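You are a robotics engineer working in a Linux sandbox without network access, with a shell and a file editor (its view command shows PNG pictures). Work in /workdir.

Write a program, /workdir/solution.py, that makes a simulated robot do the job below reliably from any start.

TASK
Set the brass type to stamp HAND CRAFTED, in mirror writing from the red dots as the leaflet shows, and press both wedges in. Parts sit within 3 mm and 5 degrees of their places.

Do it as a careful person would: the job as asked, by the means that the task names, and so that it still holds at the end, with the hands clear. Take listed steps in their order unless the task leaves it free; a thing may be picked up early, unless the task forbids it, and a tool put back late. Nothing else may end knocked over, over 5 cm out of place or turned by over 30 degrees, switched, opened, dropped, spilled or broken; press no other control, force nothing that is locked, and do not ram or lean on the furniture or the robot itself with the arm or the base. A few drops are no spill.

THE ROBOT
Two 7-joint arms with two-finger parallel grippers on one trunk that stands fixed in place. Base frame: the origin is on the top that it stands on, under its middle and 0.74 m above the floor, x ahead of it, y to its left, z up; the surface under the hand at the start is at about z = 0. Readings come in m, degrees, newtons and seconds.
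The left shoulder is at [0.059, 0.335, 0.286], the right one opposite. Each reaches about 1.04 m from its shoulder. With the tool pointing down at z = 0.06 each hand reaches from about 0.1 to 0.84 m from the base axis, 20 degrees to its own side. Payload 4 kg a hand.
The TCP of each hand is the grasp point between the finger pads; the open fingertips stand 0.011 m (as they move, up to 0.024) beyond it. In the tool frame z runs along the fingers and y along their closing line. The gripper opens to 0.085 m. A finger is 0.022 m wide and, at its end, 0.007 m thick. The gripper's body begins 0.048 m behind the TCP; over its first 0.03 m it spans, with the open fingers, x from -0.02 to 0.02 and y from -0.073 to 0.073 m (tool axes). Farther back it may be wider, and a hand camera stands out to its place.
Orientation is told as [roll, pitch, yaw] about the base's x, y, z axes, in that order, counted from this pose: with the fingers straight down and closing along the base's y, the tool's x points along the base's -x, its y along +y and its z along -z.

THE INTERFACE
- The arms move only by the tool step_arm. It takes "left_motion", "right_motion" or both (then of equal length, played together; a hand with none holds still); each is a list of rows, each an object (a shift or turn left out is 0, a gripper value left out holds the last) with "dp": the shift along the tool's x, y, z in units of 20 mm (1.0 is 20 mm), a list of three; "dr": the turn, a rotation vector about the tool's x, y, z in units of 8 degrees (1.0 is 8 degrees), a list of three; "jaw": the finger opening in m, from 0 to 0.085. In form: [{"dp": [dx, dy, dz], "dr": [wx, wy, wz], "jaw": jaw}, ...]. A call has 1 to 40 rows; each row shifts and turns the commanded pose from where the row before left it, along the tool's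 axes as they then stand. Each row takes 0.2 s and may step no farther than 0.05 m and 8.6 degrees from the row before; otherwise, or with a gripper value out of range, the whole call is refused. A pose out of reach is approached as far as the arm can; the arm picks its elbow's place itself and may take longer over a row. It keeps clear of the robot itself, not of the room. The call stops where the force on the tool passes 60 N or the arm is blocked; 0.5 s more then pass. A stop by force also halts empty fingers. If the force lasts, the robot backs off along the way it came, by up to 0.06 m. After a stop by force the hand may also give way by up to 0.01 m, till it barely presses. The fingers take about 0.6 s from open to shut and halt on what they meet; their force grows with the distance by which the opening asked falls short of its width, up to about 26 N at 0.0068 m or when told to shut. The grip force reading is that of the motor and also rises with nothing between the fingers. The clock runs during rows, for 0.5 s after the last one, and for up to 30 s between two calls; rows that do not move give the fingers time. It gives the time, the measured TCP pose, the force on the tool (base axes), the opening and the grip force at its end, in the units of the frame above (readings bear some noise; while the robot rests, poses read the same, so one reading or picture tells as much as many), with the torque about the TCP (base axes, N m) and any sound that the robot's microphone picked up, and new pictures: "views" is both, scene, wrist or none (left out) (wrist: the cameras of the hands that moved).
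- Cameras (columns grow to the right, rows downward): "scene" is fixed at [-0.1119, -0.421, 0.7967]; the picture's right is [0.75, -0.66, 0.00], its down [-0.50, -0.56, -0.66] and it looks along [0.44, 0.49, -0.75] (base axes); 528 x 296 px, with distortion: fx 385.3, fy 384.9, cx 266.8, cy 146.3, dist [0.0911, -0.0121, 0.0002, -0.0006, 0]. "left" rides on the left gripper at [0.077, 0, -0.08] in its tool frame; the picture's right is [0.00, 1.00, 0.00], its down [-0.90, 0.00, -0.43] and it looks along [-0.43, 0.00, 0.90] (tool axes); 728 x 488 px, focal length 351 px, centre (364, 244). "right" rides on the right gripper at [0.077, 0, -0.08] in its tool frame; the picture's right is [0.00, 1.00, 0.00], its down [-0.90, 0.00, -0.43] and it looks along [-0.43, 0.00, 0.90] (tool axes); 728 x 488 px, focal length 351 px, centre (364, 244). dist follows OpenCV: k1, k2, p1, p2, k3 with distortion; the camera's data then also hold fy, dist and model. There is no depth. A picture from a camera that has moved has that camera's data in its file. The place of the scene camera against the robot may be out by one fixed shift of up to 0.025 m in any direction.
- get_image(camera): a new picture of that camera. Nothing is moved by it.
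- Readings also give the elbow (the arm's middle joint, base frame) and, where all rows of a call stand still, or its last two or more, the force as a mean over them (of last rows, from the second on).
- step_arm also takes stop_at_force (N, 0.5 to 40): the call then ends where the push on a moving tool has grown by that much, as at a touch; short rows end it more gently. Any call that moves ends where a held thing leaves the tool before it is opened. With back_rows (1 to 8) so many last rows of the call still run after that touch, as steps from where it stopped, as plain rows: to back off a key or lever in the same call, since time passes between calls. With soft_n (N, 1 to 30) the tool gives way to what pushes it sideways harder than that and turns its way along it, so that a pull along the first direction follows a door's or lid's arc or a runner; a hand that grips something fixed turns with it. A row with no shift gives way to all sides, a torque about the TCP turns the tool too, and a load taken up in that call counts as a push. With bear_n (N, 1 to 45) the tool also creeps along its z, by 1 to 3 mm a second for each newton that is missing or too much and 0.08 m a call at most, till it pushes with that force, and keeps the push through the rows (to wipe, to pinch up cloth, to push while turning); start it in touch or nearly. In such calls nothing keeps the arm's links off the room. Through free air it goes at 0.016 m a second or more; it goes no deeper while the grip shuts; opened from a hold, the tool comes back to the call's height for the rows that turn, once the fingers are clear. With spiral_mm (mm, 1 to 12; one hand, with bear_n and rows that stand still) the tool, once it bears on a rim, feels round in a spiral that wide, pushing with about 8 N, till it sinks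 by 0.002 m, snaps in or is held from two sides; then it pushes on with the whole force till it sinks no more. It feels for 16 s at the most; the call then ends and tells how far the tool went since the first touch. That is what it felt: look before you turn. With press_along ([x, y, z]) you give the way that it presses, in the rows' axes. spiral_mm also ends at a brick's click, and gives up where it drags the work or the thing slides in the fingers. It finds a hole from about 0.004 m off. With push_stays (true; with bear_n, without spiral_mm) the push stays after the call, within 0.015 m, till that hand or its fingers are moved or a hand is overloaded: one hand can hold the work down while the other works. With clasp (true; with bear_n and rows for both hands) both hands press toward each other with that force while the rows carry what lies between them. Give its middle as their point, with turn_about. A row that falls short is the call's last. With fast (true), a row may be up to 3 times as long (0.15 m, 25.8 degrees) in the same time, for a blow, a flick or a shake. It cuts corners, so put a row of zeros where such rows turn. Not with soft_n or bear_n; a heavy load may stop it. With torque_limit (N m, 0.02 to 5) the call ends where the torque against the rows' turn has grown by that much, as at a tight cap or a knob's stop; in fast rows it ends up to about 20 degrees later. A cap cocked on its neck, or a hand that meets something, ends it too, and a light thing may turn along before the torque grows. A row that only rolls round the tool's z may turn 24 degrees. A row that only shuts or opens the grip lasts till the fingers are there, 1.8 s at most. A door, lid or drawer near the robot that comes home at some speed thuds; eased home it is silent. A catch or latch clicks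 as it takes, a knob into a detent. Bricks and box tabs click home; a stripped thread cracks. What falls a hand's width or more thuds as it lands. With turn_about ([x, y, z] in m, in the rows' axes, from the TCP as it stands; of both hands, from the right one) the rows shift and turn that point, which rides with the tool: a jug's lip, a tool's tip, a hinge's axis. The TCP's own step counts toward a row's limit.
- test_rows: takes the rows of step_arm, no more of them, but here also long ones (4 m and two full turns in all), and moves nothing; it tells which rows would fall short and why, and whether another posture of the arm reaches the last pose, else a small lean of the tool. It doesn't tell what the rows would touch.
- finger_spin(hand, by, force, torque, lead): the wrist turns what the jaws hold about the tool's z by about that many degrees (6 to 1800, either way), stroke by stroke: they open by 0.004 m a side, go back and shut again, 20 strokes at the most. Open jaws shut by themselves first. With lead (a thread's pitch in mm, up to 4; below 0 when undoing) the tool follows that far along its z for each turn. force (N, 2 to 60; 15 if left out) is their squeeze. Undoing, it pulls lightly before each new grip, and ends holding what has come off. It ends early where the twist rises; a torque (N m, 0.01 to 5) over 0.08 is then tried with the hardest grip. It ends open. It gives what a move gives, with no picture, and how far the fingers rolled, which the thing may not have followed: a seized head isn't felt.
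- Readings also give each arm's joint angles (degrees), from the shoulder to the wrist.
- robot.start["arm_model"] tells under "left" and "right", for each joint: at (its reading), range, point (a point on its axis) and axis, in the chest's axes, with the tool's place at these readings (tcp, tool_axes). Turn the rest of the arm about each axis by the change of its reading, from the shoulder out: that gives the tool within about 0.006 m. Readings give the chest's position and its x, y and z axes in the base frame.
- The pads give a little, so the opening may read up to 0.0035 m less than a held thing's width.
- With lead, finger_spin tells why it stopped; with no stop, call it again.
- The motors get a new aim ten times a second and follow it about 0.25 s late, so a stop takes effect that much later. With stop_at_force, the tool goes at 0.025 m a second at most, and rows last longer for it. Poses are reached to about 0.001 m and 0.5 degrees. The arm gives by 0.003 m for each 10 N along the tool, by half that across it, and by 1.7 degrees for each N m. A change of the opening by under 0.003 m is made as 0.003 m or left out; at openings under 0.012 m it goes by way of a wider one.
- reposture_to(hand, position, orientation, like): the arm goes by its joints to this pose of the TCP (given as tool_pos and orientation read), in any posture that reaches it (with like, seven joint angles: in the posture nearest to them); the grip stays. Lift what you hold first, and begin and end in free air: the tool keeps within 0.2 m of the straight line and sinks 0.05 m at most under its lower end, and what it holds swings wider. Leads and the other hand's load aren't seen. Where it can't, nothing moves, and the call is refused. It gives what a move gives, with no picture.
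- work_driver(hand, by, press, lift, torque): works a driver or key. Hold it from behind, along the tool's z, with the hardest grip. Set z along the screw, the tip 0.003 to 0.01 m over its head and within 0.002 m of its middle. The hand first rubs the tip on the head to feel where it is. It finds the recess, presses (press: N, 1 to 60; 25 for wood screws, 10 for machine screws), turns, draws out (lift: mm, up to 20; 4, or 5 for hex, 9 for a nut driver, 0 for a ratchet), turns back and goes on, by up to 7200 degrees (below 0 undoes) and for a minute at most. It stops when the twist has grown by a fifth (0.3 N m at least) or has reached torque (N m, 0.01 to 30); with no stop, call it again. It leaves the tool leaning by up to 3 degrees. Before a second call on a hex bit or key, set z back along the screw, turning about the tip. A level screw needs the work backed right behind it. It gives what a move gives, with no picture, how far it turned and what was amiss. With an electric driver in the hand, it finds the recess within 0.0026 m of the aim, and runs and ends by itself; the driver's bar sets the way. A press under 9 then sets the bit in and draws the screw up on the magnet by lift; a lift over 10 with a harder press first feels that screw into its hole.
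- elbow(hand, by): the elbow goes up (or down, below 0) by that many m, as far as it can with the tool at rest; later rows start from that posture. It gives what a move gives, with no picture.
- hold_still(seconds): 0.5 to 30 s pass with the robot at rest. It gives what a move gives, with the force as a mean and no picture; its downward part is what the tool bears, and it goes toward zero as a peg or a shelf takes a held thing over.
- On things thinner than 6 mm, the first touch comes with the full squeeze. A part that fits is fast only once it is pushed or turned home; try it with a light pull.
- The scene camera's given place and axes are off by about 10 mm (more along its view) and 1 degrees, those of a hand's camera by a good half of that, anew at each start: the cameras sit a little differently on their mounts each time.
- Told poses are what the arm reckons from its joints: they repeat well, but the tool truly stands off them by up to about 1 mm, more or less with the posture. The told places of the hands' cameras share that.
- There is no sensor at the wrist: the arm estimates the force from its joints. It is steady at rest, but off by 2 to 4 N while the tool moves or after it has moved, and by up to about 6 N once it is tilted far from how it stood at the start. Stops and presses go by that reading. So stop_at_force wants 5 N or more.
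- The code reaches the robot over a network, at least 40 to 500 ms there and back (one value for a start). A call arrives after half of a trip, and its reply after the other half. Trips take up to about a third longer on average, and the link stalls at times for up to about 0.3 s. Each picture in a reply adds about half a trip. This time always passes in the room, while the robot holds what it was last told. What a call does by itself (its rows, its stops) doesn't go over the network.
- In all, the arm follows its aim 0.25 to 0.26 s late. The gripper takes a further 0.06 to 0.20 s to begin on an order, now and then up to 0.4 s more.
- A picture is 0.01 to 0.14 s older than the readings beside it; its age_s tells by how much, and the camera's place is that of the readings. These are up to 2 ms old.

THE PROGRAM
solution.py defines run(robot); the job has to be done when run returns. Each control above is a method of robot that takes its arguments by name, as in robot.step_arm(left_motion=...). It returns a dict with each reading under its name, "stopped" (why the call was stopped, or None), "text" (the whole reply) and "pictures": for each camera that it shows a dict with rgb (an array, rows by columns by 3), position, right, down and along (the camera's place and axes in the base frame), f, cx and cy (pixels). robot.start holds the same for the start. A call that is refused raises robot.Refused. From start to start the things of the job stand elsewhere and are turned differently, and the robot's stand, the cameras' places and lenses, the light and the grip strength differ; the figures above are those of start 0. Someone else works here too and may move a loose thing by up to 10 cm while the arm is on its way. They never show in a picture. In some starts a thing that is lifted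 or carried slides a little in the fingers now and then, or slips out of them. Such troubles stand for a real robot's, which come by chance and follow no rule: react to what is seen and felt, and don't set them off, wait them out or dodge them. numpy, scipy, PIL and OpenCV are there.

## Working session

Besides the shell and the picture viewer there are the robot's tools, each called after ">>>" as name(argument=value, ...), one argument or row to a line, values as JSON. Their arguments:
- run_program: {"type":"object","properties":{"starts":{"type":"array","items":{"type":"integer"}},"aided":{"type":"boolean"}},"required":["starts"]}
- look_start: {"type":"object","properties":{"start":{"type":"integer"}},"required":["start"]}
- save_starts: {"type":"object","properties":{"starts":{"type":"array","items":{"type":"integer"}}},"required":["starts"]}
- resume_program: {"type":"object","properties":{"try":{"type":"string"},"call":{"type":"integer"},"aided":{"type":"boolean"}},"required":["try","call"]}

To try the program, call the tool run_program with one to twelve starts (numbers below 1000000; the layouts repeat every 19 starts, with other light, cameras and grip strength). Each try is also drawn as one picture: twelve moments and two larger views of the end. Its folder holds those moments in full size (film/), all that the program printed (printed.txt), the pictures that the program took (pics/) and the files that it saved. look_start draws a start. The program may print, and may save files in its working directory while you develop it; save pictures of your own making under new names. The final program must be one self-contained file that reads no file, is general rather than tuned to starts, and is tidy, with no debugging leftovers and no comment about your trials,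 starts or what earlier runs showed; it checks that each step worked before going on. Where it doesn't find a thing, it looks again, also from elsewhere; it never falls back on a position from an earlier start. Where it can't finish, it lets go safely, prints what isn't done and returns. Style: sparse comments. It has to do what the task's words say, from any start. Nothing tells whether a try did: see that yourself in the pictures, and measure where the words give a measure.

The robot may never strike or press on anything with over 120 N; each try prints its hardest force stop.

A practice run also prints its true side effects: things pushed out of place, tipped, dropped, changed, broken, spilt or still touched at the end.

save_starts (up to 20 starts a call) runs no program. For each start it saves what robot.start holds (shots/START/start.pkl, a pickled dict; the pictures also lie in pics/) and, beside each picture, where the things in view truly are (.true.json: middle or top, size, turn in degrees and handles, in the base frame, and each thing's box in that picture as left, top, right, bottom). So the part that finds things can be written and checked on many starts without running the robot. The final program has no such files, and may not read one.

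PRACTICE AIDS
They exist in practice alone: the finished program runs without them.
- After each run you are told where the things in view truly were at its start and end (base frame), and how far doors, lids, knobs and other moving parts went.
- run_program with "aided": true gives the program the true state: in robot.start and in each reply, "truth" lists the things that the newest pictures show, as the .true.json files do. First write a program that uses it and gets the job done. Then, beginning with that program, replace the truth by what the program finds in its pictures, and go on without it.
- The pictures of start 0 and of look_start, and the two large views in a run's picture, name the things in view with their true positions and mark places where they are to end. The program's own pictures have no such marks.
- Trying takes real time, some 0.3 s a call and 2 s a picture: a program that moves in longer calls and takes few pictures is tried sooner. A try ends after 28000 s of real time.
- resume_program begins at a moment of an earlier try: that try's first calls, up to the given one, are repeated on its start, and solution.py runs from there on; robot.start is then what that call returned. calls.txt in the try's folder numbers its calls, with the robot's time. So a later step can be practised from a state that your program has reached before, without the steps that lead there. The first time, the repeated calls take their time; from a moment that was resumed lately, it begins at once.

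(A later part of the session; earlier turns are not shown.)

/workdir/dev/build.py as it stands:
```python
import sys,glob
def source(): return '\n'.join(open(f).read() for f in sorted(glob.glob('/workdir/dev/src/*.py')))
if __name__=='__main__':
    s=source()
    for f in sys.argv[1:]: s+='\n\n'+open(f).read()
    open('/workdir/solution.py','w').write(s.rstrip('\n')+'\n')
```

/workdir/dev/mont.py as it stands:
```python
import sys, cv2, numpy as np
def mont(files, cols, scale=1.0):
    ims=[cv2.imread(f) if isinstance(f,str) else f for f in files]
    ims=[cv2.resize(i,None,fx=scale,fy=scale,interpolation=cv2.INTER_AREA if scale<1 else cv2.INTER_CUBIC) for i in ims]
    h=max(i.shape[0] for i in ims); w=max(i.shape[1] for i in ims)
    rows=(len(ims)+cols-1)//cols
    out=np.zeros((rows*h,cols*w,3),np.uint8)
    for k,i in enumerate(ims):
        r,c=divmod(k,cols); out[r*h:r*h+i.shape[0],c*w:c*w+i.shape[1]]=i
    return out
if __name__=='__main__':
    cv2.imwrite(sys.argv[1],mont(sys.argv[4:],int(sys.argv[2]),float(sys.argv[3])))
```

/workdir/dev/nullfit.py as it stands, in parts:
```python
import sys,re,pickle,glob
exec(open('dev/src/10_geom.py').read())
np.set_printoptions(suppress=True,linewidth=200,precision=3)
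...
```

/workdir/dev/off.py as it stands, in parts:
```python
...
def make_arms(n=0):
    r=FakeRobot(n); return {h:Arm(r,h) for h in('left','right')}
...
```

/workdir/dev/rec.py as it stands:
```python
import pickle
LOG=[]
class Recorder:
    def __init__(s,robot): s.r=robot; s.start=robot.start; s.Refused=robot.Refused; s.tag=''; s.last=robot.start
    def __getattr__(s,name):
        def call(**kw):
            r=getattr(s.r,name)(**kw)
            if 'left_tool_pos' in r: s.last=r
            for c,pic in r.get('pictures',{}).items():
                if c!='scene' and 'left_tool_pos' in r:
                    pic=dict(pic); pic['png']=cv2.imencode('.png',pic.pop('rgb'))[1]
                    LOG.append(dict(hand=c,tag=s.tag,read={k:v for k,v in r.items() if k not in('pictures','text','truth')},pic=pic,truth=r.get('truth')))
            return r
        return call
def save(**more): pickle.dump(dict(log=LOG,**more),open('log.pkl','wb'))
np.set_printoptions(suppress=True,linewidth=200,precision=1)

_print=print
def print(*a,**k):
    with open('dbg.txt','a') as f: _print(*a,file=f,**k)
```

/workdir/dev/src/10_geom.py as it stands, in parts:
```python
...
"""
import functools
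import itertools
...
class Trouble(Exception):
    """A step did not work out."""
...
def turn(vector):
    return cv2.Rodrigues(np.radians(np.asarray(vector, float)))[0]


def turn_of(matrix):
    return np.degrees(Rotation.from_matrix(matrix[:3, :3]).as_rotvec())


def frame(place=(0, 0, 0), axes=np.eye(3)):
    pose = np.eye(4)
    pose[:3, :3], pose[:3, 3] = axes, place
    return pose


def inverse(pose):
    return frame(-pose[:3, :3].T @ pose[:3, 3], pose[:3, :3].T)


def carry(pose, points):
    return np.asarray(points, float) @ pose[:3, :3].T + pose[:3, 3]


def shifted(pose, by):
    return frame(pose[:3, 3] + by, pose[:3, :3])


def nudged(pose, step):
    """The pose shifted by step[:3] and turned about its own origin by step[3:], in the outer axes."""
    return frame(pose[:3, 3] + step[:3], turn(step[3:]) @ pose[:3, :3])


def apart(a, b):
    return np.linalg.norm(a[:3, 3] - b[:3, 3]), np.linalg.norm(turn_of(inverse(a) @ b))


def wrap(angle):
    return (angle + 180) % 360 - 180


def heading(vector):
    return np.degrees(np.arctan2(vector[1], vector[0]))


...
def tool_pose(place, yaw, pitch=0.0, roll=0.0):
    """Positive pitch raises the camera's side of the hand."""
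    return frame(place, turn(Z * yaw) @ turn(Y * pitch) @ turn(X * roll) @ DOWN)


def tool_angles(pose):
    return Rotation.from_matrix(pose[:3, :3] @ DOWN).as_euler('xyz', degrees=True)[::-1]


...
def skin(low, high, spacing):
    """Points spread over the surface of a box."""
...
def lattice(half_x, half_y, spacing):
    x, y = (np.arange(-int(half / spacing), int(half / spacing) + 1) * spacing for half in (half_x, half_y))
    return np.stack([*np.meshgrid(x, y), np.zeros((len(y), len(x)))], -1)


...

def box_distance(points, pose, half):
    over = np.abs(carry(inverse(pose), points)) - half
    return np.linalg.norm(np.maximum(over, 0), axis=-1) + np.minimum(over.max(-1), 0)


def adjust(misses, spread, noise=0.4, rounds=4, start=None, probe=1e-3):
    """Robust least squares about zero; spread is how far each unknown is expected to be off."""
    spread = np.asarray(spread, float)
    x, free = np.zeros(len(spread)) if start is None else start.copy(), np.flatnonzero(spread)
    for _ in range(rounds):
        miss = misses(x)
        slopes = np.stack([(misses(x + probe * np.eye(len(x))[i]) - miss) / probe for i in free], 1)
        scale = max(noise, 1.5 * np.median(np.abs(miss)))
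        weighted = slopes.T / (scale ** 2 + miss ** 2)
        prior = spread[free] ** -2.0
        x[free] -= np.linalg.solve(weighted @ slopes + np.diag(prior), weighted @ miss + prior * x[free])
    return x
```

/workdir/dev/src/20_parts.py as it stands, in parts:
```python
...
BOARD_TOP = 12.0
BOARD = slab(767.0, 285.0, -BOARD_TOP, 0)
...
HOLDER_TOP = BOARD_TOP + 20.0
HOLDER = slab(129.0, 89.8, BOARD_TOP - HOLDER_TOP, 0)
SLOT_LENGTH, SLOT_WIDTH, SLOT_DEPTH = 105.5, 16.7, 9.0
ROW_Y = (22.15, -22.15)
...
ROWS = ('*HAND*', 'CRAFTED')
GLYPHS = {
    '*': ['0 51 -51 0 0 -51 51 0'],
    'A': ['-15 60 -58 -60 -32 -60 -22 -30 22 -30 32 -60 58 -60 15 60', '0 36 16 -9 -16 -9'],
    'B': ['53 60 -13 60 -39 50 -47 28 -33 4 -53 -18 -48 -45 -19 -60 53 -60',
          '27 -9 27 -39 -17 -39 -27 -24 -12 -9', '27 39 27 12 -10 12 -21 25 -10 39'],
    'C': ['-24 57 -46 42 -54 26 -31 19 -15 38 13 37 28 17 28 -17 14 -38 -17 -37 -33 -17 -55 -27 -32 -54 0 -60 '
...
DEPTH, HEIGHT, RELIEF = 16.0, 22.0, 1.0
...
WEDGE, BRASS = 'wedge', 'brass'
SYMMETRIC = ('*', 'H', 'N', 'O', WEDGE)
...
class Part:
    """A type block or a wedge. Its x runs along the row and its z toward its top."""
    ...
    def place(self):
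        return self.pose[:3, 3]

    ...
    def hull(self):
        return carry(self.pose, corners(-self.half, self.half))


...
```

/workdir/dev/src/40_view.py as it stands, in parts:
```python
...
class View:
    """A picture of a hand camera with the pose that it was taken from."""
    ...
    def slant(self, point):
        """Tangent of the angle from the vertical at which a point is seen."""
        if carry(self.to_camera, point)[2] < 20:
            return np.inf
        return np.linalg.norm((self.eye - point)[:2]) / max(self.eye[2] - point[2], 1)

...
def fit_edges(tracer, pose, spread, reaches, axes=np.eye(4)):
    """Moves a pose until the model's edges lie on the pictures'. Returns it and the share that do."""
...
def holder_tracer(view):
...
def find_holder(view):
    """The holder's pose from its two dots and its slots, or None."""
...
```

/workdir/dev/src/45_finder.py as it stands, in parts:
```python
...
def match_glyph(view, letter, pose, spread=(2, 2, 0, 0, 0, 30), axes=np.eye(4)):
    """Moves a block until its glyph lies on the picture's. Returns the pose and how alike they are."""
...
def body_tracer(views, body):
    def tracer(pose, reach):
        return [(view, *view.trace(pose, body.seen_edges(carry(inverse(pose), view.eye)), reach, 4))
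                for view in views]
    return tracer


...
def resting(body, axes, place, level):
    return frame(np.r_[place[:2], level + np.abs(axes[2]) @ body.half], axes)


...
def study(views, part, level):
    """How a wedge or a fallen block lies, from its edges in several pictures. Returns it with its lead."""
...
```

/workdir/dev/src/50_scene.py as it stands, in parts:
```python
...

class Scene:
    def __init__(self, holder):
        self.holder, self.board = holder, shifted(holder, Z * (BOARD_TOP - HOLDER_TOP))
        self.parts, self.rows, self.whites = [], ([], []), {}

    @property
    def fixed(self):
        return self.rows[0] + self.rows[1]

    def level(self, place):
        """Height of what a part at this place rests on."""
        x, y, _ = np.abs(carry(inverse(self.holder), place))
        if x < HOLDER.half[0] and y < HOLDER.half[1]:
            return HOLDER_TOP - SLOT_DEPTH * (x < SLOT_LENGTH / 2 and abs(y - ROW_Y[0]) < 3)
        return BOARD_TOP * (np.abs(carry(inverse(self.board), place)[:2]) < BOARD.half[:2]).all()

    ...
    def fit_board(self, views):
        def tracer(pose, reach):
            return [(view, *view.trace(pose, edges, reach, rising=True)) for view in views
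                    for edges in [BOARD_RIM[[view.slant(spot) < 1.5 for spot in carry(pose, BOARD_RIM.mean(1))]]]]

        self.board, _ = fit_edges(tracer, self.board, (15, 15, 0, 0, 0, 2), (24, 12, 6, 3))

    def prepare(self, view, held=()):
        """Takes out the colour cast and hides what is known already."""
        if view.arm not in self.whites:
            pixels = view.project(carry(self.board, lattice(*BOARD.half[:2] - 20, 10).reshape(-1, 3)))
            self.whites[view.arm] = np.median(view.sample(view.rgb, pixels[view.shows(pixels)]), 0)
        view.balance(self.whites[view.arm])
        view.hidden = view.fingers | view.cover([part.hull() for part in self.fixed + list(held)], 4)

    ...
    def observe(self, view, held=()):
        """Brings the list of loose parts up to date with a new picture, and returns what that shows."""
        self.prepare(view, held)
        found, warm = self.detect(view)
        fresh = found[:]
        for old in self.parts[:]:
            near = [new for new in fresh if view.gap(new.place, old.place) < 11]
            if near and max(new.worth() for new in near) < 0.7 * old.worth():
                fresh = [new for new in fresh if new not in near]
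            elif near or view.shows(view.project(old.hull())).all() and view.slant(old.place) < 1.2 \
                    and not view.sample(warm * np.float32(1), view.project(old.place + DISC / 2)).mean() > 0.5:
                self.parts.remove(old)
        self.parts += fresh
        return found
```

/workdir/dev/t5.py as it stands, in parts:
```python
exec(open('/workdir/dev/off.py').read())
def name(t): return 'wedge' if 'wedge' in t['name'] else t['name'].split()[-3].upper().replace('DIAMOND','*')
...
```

View /workdir/dev/m.png

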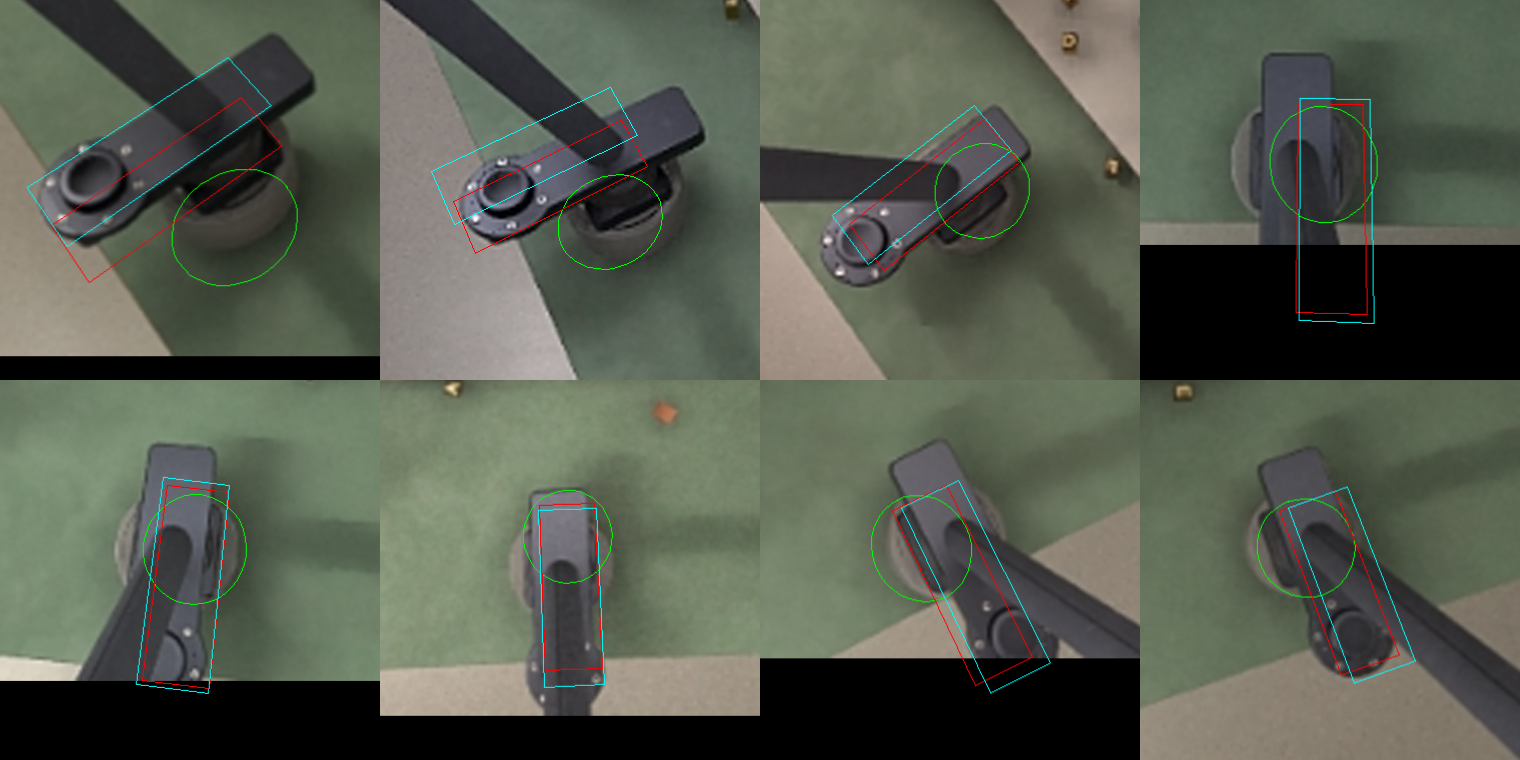

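```bash
cd /workdir; python3 - <<'E'
s=open('dev/src/10_geom.py').read()
s=s.replace('''def shifted(pose, by):
    return frame(pose[:3, 3] + by, pose[:3, :3])
''','''def carry_each(poses, points):
    return points @ poses[:, :3, :3].swapaxes(1, 2) + poses[:, None, :3, 3]


def shifted(poses, by):
    poses = poses.copy()
    poses[..., :3, 3] += by
    return poses
''')
s=s.replace('''def frame(place=''','''def spin(angle):
    return frame(axes=turn(Z * angle))


def frame(place=''')
s=s.replace('''def box_distance(points, pose, half):
    over = np.abs(carry(inverse(pose), points)) - half
''','''def box_distance(points, pose, half):
    over = np.abs((points - pose[:3, 3]) @ pose[:3, :3]) - half
''')
s=s.replace('''def adjust(''','''def solid(low, high, margin, axes=np.eye(4)):
    """A box to keep clear of: its pose, its half sizes and the room to leave round it."""
    return axes @ frame(np.add(low, high) / 2), np.abs(np.subtract(high, low)) / 2, margin


def clearances(points, radii, solids):
    """For each set of balls, the room left to each solid, up to 30."""
    room = np.full((len(points), len(solids)), 30.0)
    middles = points.mean(0)
    sway = np.linalg.norm(points - middles, axis=2).max(0) + radii
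    for k, (pose, half, margin) in enumerate(solids):
        near = box_distance(middles, pose, half) - sway - margin < 30
        if near.any():
            room[:, k] = np.minimum((box_distance(points[:, near], pose, half) - radii[near]).min(1) - margin, 30)
    return room


def adjust(''')
open('dev/src/10_geom.py','w').write(s)
E
cat > dev/src/30_hand.py <<'E'
# ---------------------------------------------------------------- the hand and the arm

PAD_HALF = 11.0
WRIST = np.array([0, 0, -309.5])
CAMERA_MOUNT = frame((77, 0, -80), turn(Y * -25.5) @ turn(Z * 90))
HAND_BALLS = np.array([(0, 0, z, 40) for z in (-85, -110, -140, -180, -220, -260)]
                      + [(50, y, -172, 28) for y in (-22, 22)] + [(80, 0, -88, 30), (50, 0, -110, 22)], float)
ARM_RADII = np.array([50] * 3 + [52] * 2 + [48] * 3 + [45] * 2, float)


def finger_reach(opening):
    return np.sqrt(57.5 ** 2 - (opening / 2 - 5.5) ** 2) - 33.2


def finger_boxes(opening):
    tip, inner = finger_reach(opening), opening / 2
    steps = ((PAD_HALF, 7.5, 0, 38), (9, 13, 15, 38), (19, 16, 37, 75), (12, 35, 43, 75))
    return [((-wide, side * inner, tip - back), (wide, side * (inner + thick), tip - front))
            for wide, thick, front, back in steps for side in (-1, 1)]


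def hand_balls(opening, spacing, load=np.zeros((0, 3))):
    points = np.concatenate([skin(*box, spacing * (1 + k // 2 / 2)) for k, box in enumerate(finger_boxes(opening))]
                            + [load])
    return np.r_[points, HAND_BALLS[:, :3]], np.r_[np.zeros(len(points)), HAND_BALLS[:, 3]]


def line(start, goal, stride=30.0):
    step = np.r_[goal[:3, 3] - start[:3, 3], turn_of(goal @ inverse(start))]
    count = int(max(np.linalg.norm(step[:3]) / stride, np.linalg.norm(step[3:]) / 6)) + 1
    return [nudged(start, step * (k + 1) / count) for k in range(count)]


class Arm:
    def __init__(self, robot, side):
        self.robot, self.side = robot, side
        start = robot.start
        model = start['arm_model'][side]
        chest = frame(np.array(start['chest position']) * 1000, np.array(start['chest axes']).T)
        self.zero, self.limits = np.array(model['at']), np.array(model['range'])
        self.pivots = carry(chest, np.array(model['point']) * 1000)
        self.axes = np.array(model['axis']) @ chest[:3, :3].T
        self.rest = chest @ frame(np.array(model['tcp']) * 1000, np.array(model['tool_axes']).T)
        self.base = self.pivots[0] * (1, 1, 0)
        self.sign = 1 if self.base[1] > 0 else -1
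        self.mount, self.load = CAMERA_MOUNT, np.zeros((0, 3))
        self.read(start)
        self.aim = self.pose

    def read(self, reply):
        roll, pitch, yaw = reply[self.side + '_orientation']
        self.pose = tool_pose(np.array(reply[self.side + '_tool_pos']) * 1000, yaw, pitch, roll)
        self.joints = np.array(reply[self.side + '_joint angles'])
        self.opening = reply[self.side + '_opening'] * 1000
        self.force = np.array(reply[self.side + '_wrist_force'])
        self.stopped = reply['stopped']

    def forward(self, joints):
        """Tool poses, joint places and joint axes for many sets of joint angles."""
        turns = Rotation.from_rotvec(np.radians(joints - self.zero).reshape(-1, 7, 1).__mul__(self.axes).reshape(-1, 3))
        turns = turns.as_matrix().reshape(-1, 7, 3, 3)
        chain = np.tile(np.eye(4), (len(turns), 1, 1))
        pivots, axes = np.zeros((2, len(turns), 7, 3))
        for k in range(7):
            pivots[:, k] = chain[:, :3, :3] @ self.pivots[k] + chain[:, :3, 3]
            axes[:, k] = chain[:, :3, :3] @ self.axes[k]
            chain[:, :3, :3] = chain[:, :3, :3] @ turns[:, k]
            chain[:, :3, 3] = pivots[:, k] - chain[:, :3, :3] @ self.pivots[k]
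        return chain @ self.rest, pivots, axes

    def links(self, joints):
        """Tool poses and the middles of the balls that stand for the arm."""
        poses, pivots, axes = self.forward(joints)
        shoulder, elbow, wrist = (pivots[:, k] for k in (1, 3, 5))
        return poses, np.stack([shoulder + (elbow - shoulder) * share for share in (0.35, 0.55, 0.75)]
                               + [elbow + axes[:, 3] * side for side in (-25, 25)]
                               + [elbow + (wrist - elbow) * share for share in (0.25, 0.5, 0.75)]
                               + [wrist + axes[:, 5] * side for side in (-15, 15)], 1)

    def solve(self, goals, joints):
        """Joint angles that reach the goals, with the third joint as given, and whether they are of use."""
        joints, free = joints.copy(), [0, 1, 3, 4, 5, 6]
        for _ in range(16):
            poses, pivots, axes = self.forward(joints)
            wrists = carry_each(poses, WRIST[None])
            miss = np.c_[(carry_each(goals, WRIST[None]) - wrists)[:, 0] / 300,
                         Rotation.from_matrix(goals[:, :3, :3] @ poses[:, :3, :3].swapaxes(1, 2)).as_rotvec()]
            slopes = np.concatenate([np.cross(axes, wrists - pivots) / 300, axes], 2)[:, free]
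            step = np.linalg.solve(slopes @ slopes.swapaxes(1, 2) + 1e-4 * np.eye(6), slopes @ miss[..., None])
            joints[:, free] += np.clip(np.degrees(step[..., 0]), -30, 30)
        joints = wrap(joints)
        inside = (joints > self.limits[:, 0] + 4) & (joints < self.limits[:, 1] - 4)
        return joints, (np.linalg.norm(miss, axis=1) < 0.003) & inside.all(1) & (np.abs(joints[:, 5]) > 10)

    def seeds(self, goals):
        """First guesses for each goal, with the elbow swung both ways and the wrist bent both ways."""
        guesses = []
        for goal in goals:
            bearing = heading(carry(goal, WRIST) - self.base)
            roll = 180 + self.sign * (bearing - tool_angles(goal)[0])
            guesses.append([(0.75 * swing - self.sign * bearing, 25, swing, 110, 0, bend, wrap(roll))
                            for swing in (0, 25, -25, 50, -50) for bend in (50, -30)])
        return np.array(guesses)

    def play(self, path, jaw=None, settle=1, **options):
        steps = [inverse(a) @ b for a, b in zip([self.aim] + path, path)]
        rows = [{'dp': (step[:3, 3] / 20).tolist(), 'dr': (turn_of(step) / 8).tolist()} for step in steps]
        rows += [{} for _ in range(settle)]
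        if jaw is not None:
            rows[0]['jaw'] = float(jaw) / 1000
        reply = self.robot.step_arm(**{self.side + '_motion': rows}, **options)
        self.read(reply)
        self.aim = self.pose if self.stopped else (path or [self.aim])[-1]
        return reply

    def slide(self, goal, stride=30.0, **options):
        self.play(line(self.aim, goal, stride), **options)

    def lift(self, height, **options):
        self.slide(shifted(self.aim, Z * height), **options)

    def jaws(self, opening):
        self.play([], jaw=opening)

    def repose(self, pose, joints):
        yaw, pitch, roll = tool_angles(pose)
        self.read(self.robot.reposture_to(hand=self.side, position=(pose[:3, 3] / 1000).tolist(),
                                          orientation=[roll, pitch, yaw], like=joints.tolist()))
        self.aim = self.pose if self.stopped else pose

    def look(self):
        return View(self.play([], views='wrist')['pictures'][self.side], self)
E
sed -i 's/turns = Rotation.from_rotvec(np.radians(joints - self.zero).reshape(-1, 7, 1).__mul__(self.axes).reshape(-1, 3))/turns = Rotation.from_rotvec((np.radians(joints - self.zero)[..., None] * self.axes).reshape(-1, 3))/' dev/src/30_hand.py
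cat > dev/t2.py <<'E'
exec(open('/workdir/dev/off.py').read())
arms=make_arms(0)
for a in arms.values():
    G=np.array([tool_pose((330,a.sign*y,90),a.sign*yaw,p) for y,yaw,p in ((0,90,0),(0,270,0),(340,180,0),(100,30,55),(100,120,-35),(100,210,55),(-300,90,0))])
    t=time.time(); S=a.seeds(G); q,ok=a.solve(np.repeat(G,10,0),S.reshape(-1,7)); print(time.time()-t)
    for i in range(len(G)): print(ok[i*10:i*10+10].astype(int),q[i*10],q[i*10+1])
E
python3 dev/t2.py
```

```text
0.011367559432983398
[1 1 1 1 1 1 1 1 1 0] [ 50.54  32.41   0.   107.85   0.01  39.75  39.48] [ 50.54  32.41   0.   107.85   0.01  39.75  39.48]
[1 1 1 1 1 1 1 1 0 0] [  50.55   32.41    0.    107.86    0.01   39.74 -140.53] [  50.55   32.41    0.    107.86    0.01   39.74 -140.53]
[1 1 1 1 1 1 1 1 1 0] [ -2.38  18.93   0.   135.88   0.01  25.19   2.4 ] [ -2.38  18.93   0.   135.88   0.01  25.19   2.4 ]
[1 1 0 0 1 1 0 0 1 1] [ 11.79  53.45   0.    95.46 -33.65  79.89 159.55] [ 11.79  53.45   0.    95.46 -33.65  79.89 159.55]
[1 1 1 1 1 1 1 1 1 0] [46.79 47.26  0.   89.23  7.72 77.9   9.27] [46.79 47.26  0.   89.23  7.72 77.9   9.27]
[1 1 1 1 0 1 1 1 0 1] [  81.77   46.28    0.    123.37   62.16   59.36 -168.8 ] [  81.83   46.27    0.    123.47 -117.82  -59.32   11.09]
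[1 1 1 1 1 1 1 1 1 1] [66.7  64.23  0.   38.53  0.   77.24 23.32] [66.7  64.23  0.   38.53  0.   77.24 23.32]
0.010265827178955078
[1 1 1 1 1 1 1 1 1 0] [ 50.51  32.4    0.   107.88  -0.    39.73  39.46] [ 50.51  32.4    0.   107.88  -0.    39.73  39.46]
[1 1 1 1 1 1 1 1 0 0] [  50.5    32.39    0.    107.89   -0.     39.73 -140.53] [  50.5    32.39    0.    107.89   -0.     39.73 -140.53]
[1 1 1 1 1 1 1 1 1 0] [ -2.45  18.93   0.   135.91   0.    25.18   2.42] [ -2.45  18.93   0.   135.91   0.    25.18   2.42]
[1 1 0 0 1 1 0 0 1 1] [ 11.73  53.42   0.    95.54 -33.66  79.85 159.58] [ 11.73  53.42   0.    95.54 -33.66  79.85 159.58]
[1 1 1 1 1 1 1 1 1 0] [46.76 47.25  0.   89.27  7.71 77.88  9.26] [46.76 47.25  0.   89.27  7.71 77.88  9.26]
[1 1 1 1 0 1 1 1 0 1] [  81.76   46.28    0.    123.36   62.13   59.37 -168.8 ] [  81.81   46.26    0.    123.5  -117.87  -59.31   11.07]
[1 1 1 1 1 1 1 1 1 1] [66.67 64.19  0.   38.61 -0.   77.2  23.31] [66.67 64.19  0.   38.61 -0.   77.2  23.31]
```

```bash
cd /workdir; python3 - <<'E'
s=open('dev/src/50_scene.py').read()
s=s.replace('''    def __init__(self, holder):
        self.holder, self.board = holder, shifted(holder, Z * (BOARD_TOP - HOLDER_TOP))
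        self.parts, self.rows, self.whites = [], ([], []), {}
''','''    def __init__(self):
        self.parts, self.rows, self.whites = [], ([], []), {}
        self.centre_on(frame(TIGHTEST_STAND, turn(Z * -90)))

    def centre_on(self, holder):
        self.holder, self.board = holder, frame(np.r_[holder[:2, 3], BOARD_TOP], turn(Z * -90))
''')
s=s.replace('''class Scene:''','''# Until the holder has been seen, wall and shelf are taken to be as near as they can be.
TIGHTEST_STAND = (280, 115, HOLDER_TOP)


class Scene:''')
s=s.replace('''    def level(self, place):''','''    def furniture(self):
        """Leaflet, walls, shelf, the things beside the board, and the robot's own camera mast."""
        room = frame(self.board[:3, 3] * (1, 1, 0))
        return [solid((0, -450, 0), (200, 450, 330), 12, room @ frame((152, 0, 0), turn(Y * 35))),
                solid((420, -2000, 0), (900, 2000, 2000), 25, room),
                solid((-2000, -900, 0), (2000, -610, 2000), 25, room),
                solid((65, -2000, 655), (900, 2000, 2000), 30, room),
                solid((-200, 410, 0), (900, 2000, 45), 10, room),
                solid((0, 0, 0), (0, 0, 60), 60), solid((-110, -26, 90), (72, 26, 130), 10),
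                solid((-25, -18, 0), (20, 18, 1000), 15)]

    def ground(self, margin, ignore=None):
        return [solid((-2000, -2000, -100), (2000, 2000, 0), margin),
                solid(*BOARD.points[[0, 6]], margin, self.board), solid(*HOLDER.points[[0, 6]], margin, self.holder)
                ] + [(part.pose, part.half, margin + 0.5) for part in self.parts + self.fixed if part is not ignore]

    def level(self, place):''')
s=s.replace('''        self.board, _ = fit_edges(tracer, self.board, (15, 15, 0, 0, 0, 2), (24, 12, 6, 3))
''','''        fits = [fit_edges(tracer, self.board, (15, 15, 0, 0, 0, 2), reaches) for reaches in ((5, 3), (24, 12, 6, 3))]
        self.board = max(fits, key=lambda fit: fit[1])[0]
''')
s=s.replace('''        self.parts += fresh
''','''        known = [part for part in self.parts + fresh if part.detail]
        self.parts = [part for part in self.parts + fresh
                      if part.detail or all(np.linalg.norm(part.place - other.place) > 22 for other in known)]
''')
open('dev/src/50_scene.py','w').write(s)
E
cat > dev/src/60_mover.py <<'E'
# ---------------------------------------------------------------- planning moves

CARRY_HEIGHT = 62.0
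Move = collections.namedtuple('Move', 'cost arm index pose hover joints')


class Mover:
    """Picks the arm and its posture for a move. Costs are counted in seconds, more or less."""

    def __init__(self, robot, scene):
        self.robot, self.scene = robot, scene
        self.arms = [Arm(robot, side) for side in ('left', 'right')]
        self.random, self.doubt = np.random.default_rng(0), 0.0
        self.parking = {}
        for arm in self.arms:
            pose = tool_pose(arm.base + (320, 0, 210), 180)
            self.parking[arm] = pose, arm.solve(pose[None], arm.seeds([pose])[0, :1])[0][0]

    def other(self, arm):
        return self.arms[arm is self.arms[0]]

    def pillar(self, arm):
        return [solid(arm.base, arm.base + Z * 286, 62), solid(arm.base + Z * 286, arm.base + Z * 286, 92)]

    def tall_things(self, arm, other_joints):
        other = self.other(arm)
        poses, links = other.links(other_joints[None])
        balls = np.r_[np.c_[links[0], ARM_RADII], np.c_[carry(poses[0], HAND_BALLS[:, :3]), HAND_BALLS[:, 3]]]
        return (self.scene.furniture() + self.pillar(other) + [solid((-20, -73, -75), (20, 73, 24), 20, poses[0])]
                + [solid(ball[:3], ball[:3], ball[3] + 20) for ball in balls])

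    def postures(self, arm, poses, hovers, near):
        """The cheapest posture at each hover from which the hand can go straight down to its pose."""
        seeds = arm.seeds(poses)
        count = seeds.shape[1]
        low, low_ok = arm.solve(np.repeat(poses, count, 0), seeds.reshape(-1, 7))
        high, high_ok = arm.solve(np.repeat(hovers, count, 0), low)
        things = self.tall_things(arm, self.parking[self.other(arm)][1])
        room = np.minimum(*(clearances(arm.links(joints)[1], ARM_RADII, things).min(1) for joints in (low, high)))
        costs = (np.abs(high - np.repeat(near, count, 0)).max(1) / 30 + np.abs(high[:, 2]) / 15 + (30 - room) / 8
                 + np.maximum(25 - np.abs(low[:, 5]), 0) / 4 + np.maximum(60 - low[:, 3], 0) / 8
                 + np.maximum(np.abs(low[:, 6]) - 155, 0) / 4)
        usable = low_ok & high_ok & (np.abs(high - low).max(1) < 25) & (room > 0)
        costs = np.where(usable, costs, np.inf).reshape(-1, count)
        return high.reshape(-1, count, 7)[np.arange(len(poses)), costs.argmin(1)], costs.min(1)

    def choose(self, poses, costs, opening, rises=0.0, arms=None, ignore=None, then=None):
        """The best of these tool poses that keeps clear of everything, or None. Each may have one to follow."""
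        poses = np.array(poses).reshape(-1, 4, 4)
        hovers = shifted(poses, Z * np.broadcast_to(rises, len(poses))[:, None])
        points, radii = hand_balls(opening, 4 if np.any(rises) else 100)
        room = clearances(carry_each(poses, points), radii, self.scene.ground(1.5, ignore))
        costs = np.where(room.min(1) > 0, costs + np.maximum(5 - room[:, 3:].min(1, initial=5), 0), np.inf)
        costs = costs + self.doubt * self.random.random(len(poses))
        points, radii = hand_balls(opening, 100)
        moves = []
        for arm in arms or self.arms:
            things = self.tall_things(arm, self.parking[self.other(arm)][1]) + self.pillar(arm)
            room = np.min([clearances(carry_each(stage, points), radii, things).min(1)
                           for stage in (poses, (poses + hovers) / 2, hovers)], 0)
            totals = np.where(room > 0, costs + np.maximum(15 - room, 0) / 4, np.inf)
            picks = np.argsort(totals)[:min(np.isfinite(totals).sum(), 100)]
            if len(picks):
                joints, extra = self.postures(arm, poses[picks], hovers[picks], np.tile(arm.joints, (len(picks), 1)))
                if then is not None:
                    extra += self.postures(arm, then[picks], shifted(then[picks], Z * 40), joints)[1]
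                totals = totals[picks] + extra + 3 * (not self.is_parked(self.other(arm)))
                k = totals.argmin()
                moves.append(Move(totals[k], arm, picks[k], poses[picks[k]], hovers[picks[k]], joints[k]))
        return min((move for move in moves if np.isfinite(move.cost)), key=lambda move: move.cost, default=None)

    def route(self, arm, goal):
        """Postures to pass through so that the joints can turn evenly from one to the next."""
        things = self.tall_things(arm, self.other(arm).joints)
        low_things = things + self.pillar(arm) + self.scene.ground(10)
        points, radii = hand_balls(arm.opening, 100, arm.load)

        def room(joints):
            poses, links = arm.links(joints.reshape(-1, 7))
            return np.c_[clearances(carry_each(poses, points), radii, low_things), clearances(links, ARM_RADII, things)]

        least = np.minimum(room(np.array([arm.joints, goal])).min(0), 0) - 2

        def is_clear(stops):
            return all((room(np.linspace(a, b, int(np.abs(b - a).max() / 4) + 2)) > least).all()
                       for a, b in zip([arm.joints] + stops, stops))

        if is_clear([goal]):
            return [goal]
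        for spread, shares in ((8, [0.5]), (15, [0.5]), (12, [0.15, 0.85]), (25, [0.5]), (25, [0.2, 0.8])):
            for _ in range(60):
                detour = self.random.normal(0, spread, 7) * (1, 1, 1, 1, 0.5, 0.5, 1)
                stops = [np.clip(arm.joints + (goal - arm.joints) * share + detour, *(arm.limits + (8, -8)).T)
                         for share in shares]
                if (room(np.array(stops)) > least).all() and is_clear(stops + [goal]):
                    return stops + [goal]
        raise Trouble('there is no clear way for the %s arm' % arm.side)

    def travel(self, arm, pose, joints):
        if np.abs(joints - arm.joints).max() < 8:
            arm.slide(pose)
        else:
            stops = self.route(arm, joints)
            for goal, stop in zip([*arm.forward(np.array(stops))[0][:-1], pose], stops):
                try:
                    arm.repose(goal, stop)
                except self.robot.Refused as refusal:
                    raise Trouble(str(refusal))
                if arm.stopped:
                    break
        if arm.stopped or max(apart(arm.pose, pose)) > 4:
            raise Trouble(arm.stopped or 'the %s hand fell short' % arm.side)

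    def is_parked(self, arm):
        return np.abs(arm.joints - self.parking[arm][1]).max() < 9

    def park(self, arm):
        if not self.is_parked(arm):
            self.travel(arm, *self.parking[arm])

    def go(self, move):
        self.park(self.other(move.arm))
        self.travel(move.arm, move.hover, move.joints)

    def look_at(self, point, distance, yaw=None, insist=0.03, slant=27, arms=None, opening=40):
        """A picture of a point, taken as nearly as possible with this yaw of the hand and at this slant."""
        poses, costs = [], []
        for angle, pitch, lean, aside in itertools.product(range(0, 360, 15), (0, 20, -15), (0, -12), (0, -25, 25)):
            if abs(slant + lean + pitch - 25.5) < 22:
                pose = tool_pose((0, 0, 0), (yaw or 0) + angle, pitch)
                ray = turn(Z * ((yaw or 0) + angle + aside)) @ turn(Y * -(slant + lean)) @ -Z
                poses.append(shifted(pose, point - distance * ray - carry(pose, CAMERA_MOUNT[:3, 3])))
                costs.append(abs(wrap(angle + aside)) * insist * (yaw is not None)
                             + abs(pitch) / 8 - lean / 6 + abs(aside) / 12)
        high = carry_each(np.array(poses), hand_balls(opening, 100)[0])[..., 2].min(1) > CARRY_HEIGHT - 8
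        move = self.choose(poses, np.where(high, costs, np.inf), opening, arms=arms)
        if move is None:
            raise Trouble('no camera can be brought to look there')
        self.go(move)
        return move.arm.look(opening)
E
sed -i 's/^import functools/import collections\nimport functools/' dev/src/10_geom.py
python3 - <<'E'
s=open('/workdir/dev/src/30_hand.py').read()
s=s.replace('''    def look(self):
''','''    def look(self, opening=None):
        if opening and abs(opening - self.opening) > 5:
            self.jaws(opening)
''')
open('/workdir/dev/src/30_hand.py','w').write(s)
E
cat > dev/src/70_job.py <<'E'
# ---------------------------------------------------------------- the job

PROUD = 1.5
GAP = 2.5


def grasp_at(part, across, pitch, offset, tip_z):
    """The tool pose with the pads on the part's two sides and their lowest corner at this height."""
    pose = tool_pose((0, 0, 0), heading(across) - 90, pitch)
    tip = part.place + offset * np.cross(Z, across)
    tip[2] = tip_z + PAD_HALF * abs(np.sin(np.radians(pitch)))
    return shifted(pose, tip - pose[:3, 2] * finger_reach(DEPTH))


def pad_area(part, axis, grasp):
    face = lattice(*np.roll(part.half, -1 - axis)[:2] - 0.5, 1).reshape(-1, 3)
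    face = carry(inverse(grasp) @ part.pose, np.roll(face, axis + 1, 1))
    return np.sum((np.abs(face[:, 0]) < PAD_HALF) & (face[:, 2] < finger_reach(DEPTH)))


class Job:
    def __init__(self, robot):
        self.robot, self.scene = robot, Scene()
        self.mover = Mover(robot, self.scene)
        self.held, self.locked, self.last_seen = None, [False, False], None

    # -- getting to know the bench

    def locate_holder(self, arm):
        for yaw, (x, y) in itertools.product((90, 150), ((330, -20), (330, 80), (330, -120), (250, 0), (400, 0))):
            view = self.mover.look_at(np.array([x, y, 0.0]), 300, arm.sign * yaw, 0.2, arms=[arm], opening=85)
            holder = find_holder(view)
            if holder is not None:
                return frame(np.r_[holder[:2, 3], HOLDER_TOP], turn(Z * heading(holder[:, 0])))
        raise Trouble('the holder is not to be seen')

    def calibrate(self, arm):
        sightings, holder = [], self.scene.holder
        for yaw, ahead, aside, height in ((175, 45, 0, 125), (90, 45, 50, 125), (90, 20, -50, 95), (15, 35, 0, 110)):
            pose = tool_pose(np.r_[holder[:2, 3], height], arm.sign * yaw) @ frame((-ahead, aside, 0))
            move = self.mover.choose([pose], 0, 85, arms=[arm])
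            if move:
                self.mover.go(move)
                view = arm.look(85)
                seen = find_holder(view)
                if seen is not None:
                    sightings.append((view.tool, view.to_camera @ seen))
        mount, holder, miss = calibrate(sightings, holder) if len(sightings) > 2 else (None, None, np.inf)
        if miss > 1:
            raise Trouble('the %s camera could not be calibrated' % arm.side)
        arm.mount = mount
        self.scene.centre_on(holder)

    def strips(self, shift=0.0):
        return [self.scene.board[:3, 3] + (-35, y + shift, 0) for y in np.arange(-3, 4) * 105.0]

    def set_up(self):
        for arm in sorted(self.mover.arms, key=lambda arm: -arm.sign * arm.pose[1, 3]):
            self.mover.park(arm)
        self.scene.centre_on(self.locate_holder(self.mover.arms[0]))
        views = []
        for arm in self.mover.arms[::1]:
            self.calibrate(arm)
            for point in self.strips()[3::arm.sign]:
                views.append(self.mover.look_at(point, 255, arm.sign * 90, 0.1, 20, [arm], 85))
        self.scene.fit_board(views)
        for view in views:
            self.scene.observe(view)

    def candidates(self, kind):
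        """Parts that are, or may turn out to be, of this kind: the surest and nearest first."""
        parts = [part for part in self.scene.parts if part.kind == kind or part.kind == BRASS and kind != WEDGE]
        return sorted(parts, key=lambda part: (part.kind != kind, not part.detail, not part.upright,
                                               np.linalg.norm(part.place - self.scene.holder[:3, 3])))

    def search(self, kind):
        points = self.strips(self.mover.random.uniform(-40, 40))
        if self.last_seen is not None:
            points = [self.last_seen] + sorted(points, key=lambda point: np.linalg.norm(point - self.last_seen))
        self.last_seen = None
        for point in points:
            self.scene.observe(self.mover.look_at(point, 265, slant=20, opening=85))
            if self.candidates(kind):
                return
        raise Trouble('no %s is to be seen' % kind)

    def sight(self, part, view):
        """What a new picture shows in the place of this part."""
        near = [new for new in self.scene.observe(view) if view.gap(new.place, part.place) < 14]
        self.scene.parts = [old for old in self.scene.parts
                            if old is not part and view.gap(old.place, part.place) > 10 and old not in near] + near
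        self.last_seen = part.place
        return min(near, key=lambda new: view.gap(new.place, part.place), default=None)

    def inspect(self, part):
        """Looks closely at a part. One that is not a readable block is looked at from several sides."""
        move = self.setting_grasp(part, 0)[0] if part.upright else None
        if move:
            view = self.mover.look_at(part.place, 172, tool_angles(move.pose)[0], 0.1, arms=[move.arm])
        else:
            view = self.mover.look_at(part.place, 165, *self.telling_side(part, []))
        views = []
        while True:
            part = self.sight(part, view)
            if part is None or part.kind in GLYPHS:
                return part
            if part.detail:
                views.append(view)
                studied, lead = study(views, part, self.scene.level(part.place))
                part.body, part.pose, part.half = studied.body, studied.pose, studied.half
                if lead > 0.1 and (len(views) > 1 or part.kind == WEDGE) or len(views) == 3:
                    return part
            elif not views and self.mover.random.random() < 0.3:
                self.scene.parts.remove(part)
                return None
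            view = self.mover.look_at(part.place, 165, *self.telling_side(part, views + [view]))

    def telling_side(self, part, views):
        """A wedge shows its taper from the side, a fallen block its face from the end."""
        way = part.pose[:3, 1] if part.kind == WEDGE or abs(part.pose[2, 2]) > 0.5 else part.pose[:3, 2]
        looks = [heading(part.place - view.eye) for view in views]
        yaws = heading(way) + np.array([15, 195, -30, 150, 100, 280])
        wanted = heading(part.place * (1, 0, 0) + self.scene.holder[:3, 3] * (0, 0, 0) - self.mover.arms[0].base * 0)
        yaws = [yaw for yaw in yaws if all(abs(wrap(yaw - look)) > 35 for look in looks)] or [wanted]
        return yaws[0], 0.15, 37

    # -- taking and putting

    def slot_pose(self, row, part, gap):
        placed = self.scene.rows[row]
        end = SLOT_LENGTH / 2
        if placed:
            end = carry(inverse(self.scene.holder), placed[-1].place)[0] - placed[-1].half[0]
        return self.scene.holder @ frame((end - gap - part.half[0], ROW_Y[row], part.half[2] - SLOT_DEPTH))

    def setting_grasp(self, part, row):
        """From straight above, with the pads short of the side that is to meet its neighbour."""
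        poses, costs, grips = [], [], []
        for half_turn, sign, depth, proud in itertools.product((0, 180)[:1 + (part.kind in SYMMETRIC)], (1, -1),
                                                               (9, 6.5), (PROUD, 3.5, 0)):
            pose = part.pose @ spin(half_turn)
            across = sign * pose[:3, 1]
            offset = (part.half[0] - proud - PAD_HALF) * (pose[:3, 0] @ np.cross(Z, across))
            poses.append(grasp_at(part, across, 0, offset, part.place[2] + part.half[2] - depth))
            grips.append(inverse(poses[-1]) @ pose)
            costs.append(9 - depth + abs(proud - PROUD))
        then = np.array([self.slot_pose(row, part, GAP) @ inverse(grip) for grip in grips])
        rise = max(CARRY_HEIGHT - (part.place[2] - part.half[2]), 30)
        for opening in (DEPTH + 12, DEPTH + 7):
            move = self.mover.choose(poses, np.array(costs), opening, rise, ignore=part, then=then)
            if move:
                return move, opening, grips[move.index]
        return None, None, None

    def moving_grasp(self, part):
        """A grasp for taking a part to a free spot, and for turning it toward upright on the way if it can."""
        level, options = self.scene.level(part.place), []
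        hand, radii = hand_balls(DEPTH + 12, 100)
        for axis, sign, quarter in itertools.product(np.flatnonzero(np.abs(part.pose[2, :3]) < 0.5),
                                                     (1, -1), (0, 90, -90)):
            across = sign * part.pose[:3, axis]
            axes = turn(across * quarter) @ part.pose[:3, :3]
            if quarter and axes[2, 2] < part.pose[2, 2] + 0.5:
                continue
            for pitch, offset, rise in itertools.product((0, 20, -20, -28, -35, 35, 55, 62), (0, -4, 4, -8, 8), (3, 7)):
                grasp = grasp_at(part, across, pitch, offset, level + rise)
                put = resting(part.body, axes, np.zeros(3), 0) @ inverse(part.pose) @ grasp
                lowest, area = (carry(put, hand)[:, 2] - radii).min(), pad_area(part, axis, grasp)
                if lowest > 3 and area > 60 and put[2, 2] < -0.4:
                    cost = (max(200 - area, 0) / 25 + max(8 - lowest, 0) / 2 + (abs(pitch) / 15 + 20) * (not quarter)
                            + 30 * (part.kind == WEDGE and axis == 2))
                    options.append((grasp, cost, axes, 2 * part.half[axis]))
        moves = []
        for width in {option[3] for option in options}:
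            poses, costs, axes, _ = zip(*[option for option in options if option[3] == width])
            for spare in (12, 8, 5):
                move = self.mover.choose(poses, np.array(costs) + 12 - spare, width + spare, CARRY_HEIGHT - level,
                                         ignore=part)
                if move:
                    moves.append((move, width + spare, axes[move.index]))
        if not moves:
            raise Trouble('the fingers find no room round the %s' % part.kind)
        return min(moves, key=lambda option: option[0].cost)

    def take(self, part, move, opening, grip):
        arm = move.arm
        self.mover.go(move)
        arm.jaws(opening)
        arm.slide(move.pose, stop_at_force=12)
        if arm.stopped or apart(arm.pose, move.pose)[0] > 2.5:
            raise Trouble('the fingers met something on the way to the %s' % part.kind)
        arm.jaws(0)
        self.scene.parts.remove(part)
        self.last_seen = part.place
        if arm.opening < 5:
            raise Trouble('the %s was missed' % part.kind)
        part.pose = grip
        self.held, arm.load = (arm, part), part.hull()
        width = arm.opening
        arm.slide(move.hover)
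        if arm.stopped or abs(arm.opening - width) > 2:
            raise Trouble('the %s slipped' % part.kind)

    def release(self):
        arm, part = self.held
        arm.aim = arm.pose
        arm.jaws(arm.opening + 7)
        self.held, arm.load = None, np.zeros((0, 3))
        part.pose = arm.pose @ part.pose
        self.last_seen = part.place
        return part

    def free_spots(self, near):
        spots = carry(self.scene.board, lattice(*BOARD.half[:2] - 28, 20).reshape(-1, 3))
        room = np.min([box_distance(spots + Z * 10, pose, half) for pose, half, _ in self.scene.ground(0)[2:]], 0)
        costs = (np.linalg.norm(spots - near, axis=1) + np.linalg.norm(spots - self.scene.holder[:3, 3], axis=1)
                 + 8 * np.maximum(50 - room, 0) + 3 * np.maximum(230 - spots[:, 0], 0)) / 100
        picks = [k for k in np.argsort(costs) if room[k] > 25]
        return [(spots[k], costs[k]) for k in picks[:60:4]]

    def put_down(self, axes):
        """Stands what is held on a free spot of the board, with these axes but for a turn about the vertical."""
        arm, part = self.held
        options = [(resting(part.body, turn(Z * yaw) @ axes, spot, BOARD_TOP) @ inverse(part.pose), cost)
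                   for spot, cost in self.free_spots(arm.pose[:3, 3]) for yaw in range(0, 360, 24)]
        poses, costs = zip(*options)
        move = self.mover.choose(poses, np.array(costs), arm.opening + 8, CARRY_HEIGHT - BOARD_TOP, [arm])
        if move is None:
            raise Trouble('there is no room to put the %s down' % part.kind)
        self.mover.go(move)
        arm.slide(shifted(move.pose, Z * 20))
        self.press_down(arm, move.pose)
        self.scene.parts.append(self.release())
        arm.slide(move.hover)

    def press_down(self, arm, pose):
        """Lowers the hand until what it holds rests on something. Returns how far above the pose that was."""
        for extra in (1.5, 3.5, 5.5):
            arm.slide(shifted(pose, -Z * extra), stop_at_force=10)
            if arm.stopped or arm.pose[2, 3] - arm.aim[2, 3] > 0.9:
                break
        if arm.opening < 5:
            raise Trouble('the part has left the fingers')
        return arm.pose[2, 3] - pose[2, 3]

    def bring_out(self, part):
        move, opening, axes = self.moving_grasp(part)
        self.take(part, move, opening, inverse(move.pose) @ part.pose)
        self.put_down(axes)

    def fetch(self, kind, row):
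        """Ends with an upright part of this kind in the setting grasp."""
        for _ in range(12):
            if not self.candidates(kind):
                self.search(kind)
            part = self.inspect(self.candidates(kind)[0])
            if part is None or part.kind not in (kind, BRASS):
                continue
            move, opening, grip = self.setting_grasp(part, row) if part.upright else (None, None, None)
            if move:
                return self.take(part, move, opening, grip)
            self.bring_out(part)
        raise Trouble('no %s could be made ready' % kind)

    # -- setting

    def refit_holder(self, view):
        holder, share = fit_edges(holder_tracer(view), self.scene.holder, (2, 2, 0, 0, 0, 1), (6, 3, 2))
        if share < 0.4:
            raise Trouble('the holder is not where it was')
        for part in self.scene.fixed:
            part.pose = holder @ inverse(self.scene.holder) @ part.pose
        self.scene.holder = holder

    def check_grip(self, view, part):
        """Where the part really is between the pads."""
        view.hidden = view.fingers
        tracer = body_tracer([view], part.body)
        pose, share = fit_edges(tracer, view.tool @ part.pose, (1.5, 0.4, 1.0, 0, 3, 0), (8, 5, 3), view.tool)
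        return inverse(view.tool) @ pose, share

    def insert(self, row):
        arm, part = self.held
        move = self.mover.choose([self.slot_pose(row, part, GAP) @ inverse(part.pose)], 0, DEPTH + 7,
                                 CARRY_HEIGHT - HOLDER_TOP + SLOT_DEPTH, [arm])
        if move is None:
            raise Trouble('the way into the slot is not free')
        self.mover.go(move)
        view = arm.look()
        grip, share = self.check_grip(view, part)
        print('grip', grip[:3, 3] - part.pose[:3, 3], turn_of(grip @ inverse(part.pose)), share)
        part.pose = shifted(part.pose, X * (grip[0, 3] - part.pose[0, 3]))
        self.scene.prepare(view, [Part(part.kind, part.body, view.tool @ part.pose, 0, 0)])
        before = self.scene.holder
        self.refit_holder(view)
        print('holder', self.scene.holder[:3, 3] - before[:3, 3], turn_of(self.scene.holder @ inverse(before)))
        gap = 0.8 if part.kind == WEDGE else GAP
        seat = self.slot_pose(row, part, gap) @ inverse(part.pose)
        arm.slide(shifted(seat, Z * (HEIGHT + 4)))
        high = self.press_down(arm, seat)
        print('down', high, arm.pose[:3, 3] - arm.aim[:3, 3], arm.stopped, arm.force)
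        if part.kind != WEDGE:
            if high > 3.5:
                raise Trouble('the %s did not enter the slot' % part.kind)
            arm.aim = shifted(seat, Z * (high + 0.3))
            arm.slide(shifted(arm.aim, self.scene.holder[:3, 0] * (GAP + 3)), 2)
            print('slid', carry(inverse(self.scene.holder), arm.pose[:3, 3]) - carry(inverse(self.scene.holder), seat[:3, 3]), arm.force)
        self.release()
        arm.slide(move.hover)
        view = arm.look()
        self.refit_holder(view)
        if part.kind != WEDGE:
            pose, fit = match_glyph(view, part.kind, self.slot_pose(row, part, 0))
        else:
            pose, fit = fit_edges(body_tracer([view], part.body), part.pose, (1, 0.4, 2, 0, 0, 0), (5, 3), self.scene.holder)
        print('set', part.kind, fit, carry(inverse(self.scene.holder), pose[:3, 3]), carry(inverse(self.slot_pose(row, part, 0)), pose[:3, 3]), turn_of(inverse(self.scene.holder) @ pose))
        part.pose = pose
        self.scene.rows[row].append(part)
        self.scene.observe(view)
E
cat > dev/x_try.py <<'E'
def run(robot):
    robot=Recorder(robot); job=Job(robot)
    try:
        job.set_up()
        print('parts',[(p.kind,p.place.round(),round(p.detail,1)) for p in job.scene.parts])
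        for k in ROWS[0]:
            job.fetch(k,0); print(robot.last['time'],k,'held',job.held[0].side,job.held[0].opening); job.insert(0)
        job.fetch(WEDGE,0); job.insert(0)
    finally:
        save(mounts={a.side:a.mount for a in job.mover.arms},holder=job.scene.holder)
E
python3 - <<'E'
s=open('/workdir/dev/rec.py').read()
s=s.replace("            if 'left_tool_pos' in r: s.last=r\n","""            if 'left_tool_pos' in r:
                s.last=r; s.n+=1; h=kw.get('hand') or ('left' if 'left_motion' in kw else 'right')
                with open('trace.txt','a') as f: _print(s.n,r['time'],name[:4],h[0],np.array(r[h+'_tool_pos'])*1000,np.array(r[h+'_orientation']),'q',np.array(r[h+'_joint angles']).round().astype(int),'o %.1f'%(r[h+'_opening']*1000),'F',np.array(r[h+'_wrist_force']),r['stopped'] or '',r.get('sound',''),file=f)
""").replace("s.tag='';","s.tag=''; s.n=0;").replace("LOG.append(dict(hand=c,","LOG.append(dict(n=s.n,hand=c,")
open('/workdir/dev/rec.py','w').write(s)
E
python3 dev/build.py dev/rec.py dev/x_try.py; python3 -c "import solution"
```

```text
(no output)
```

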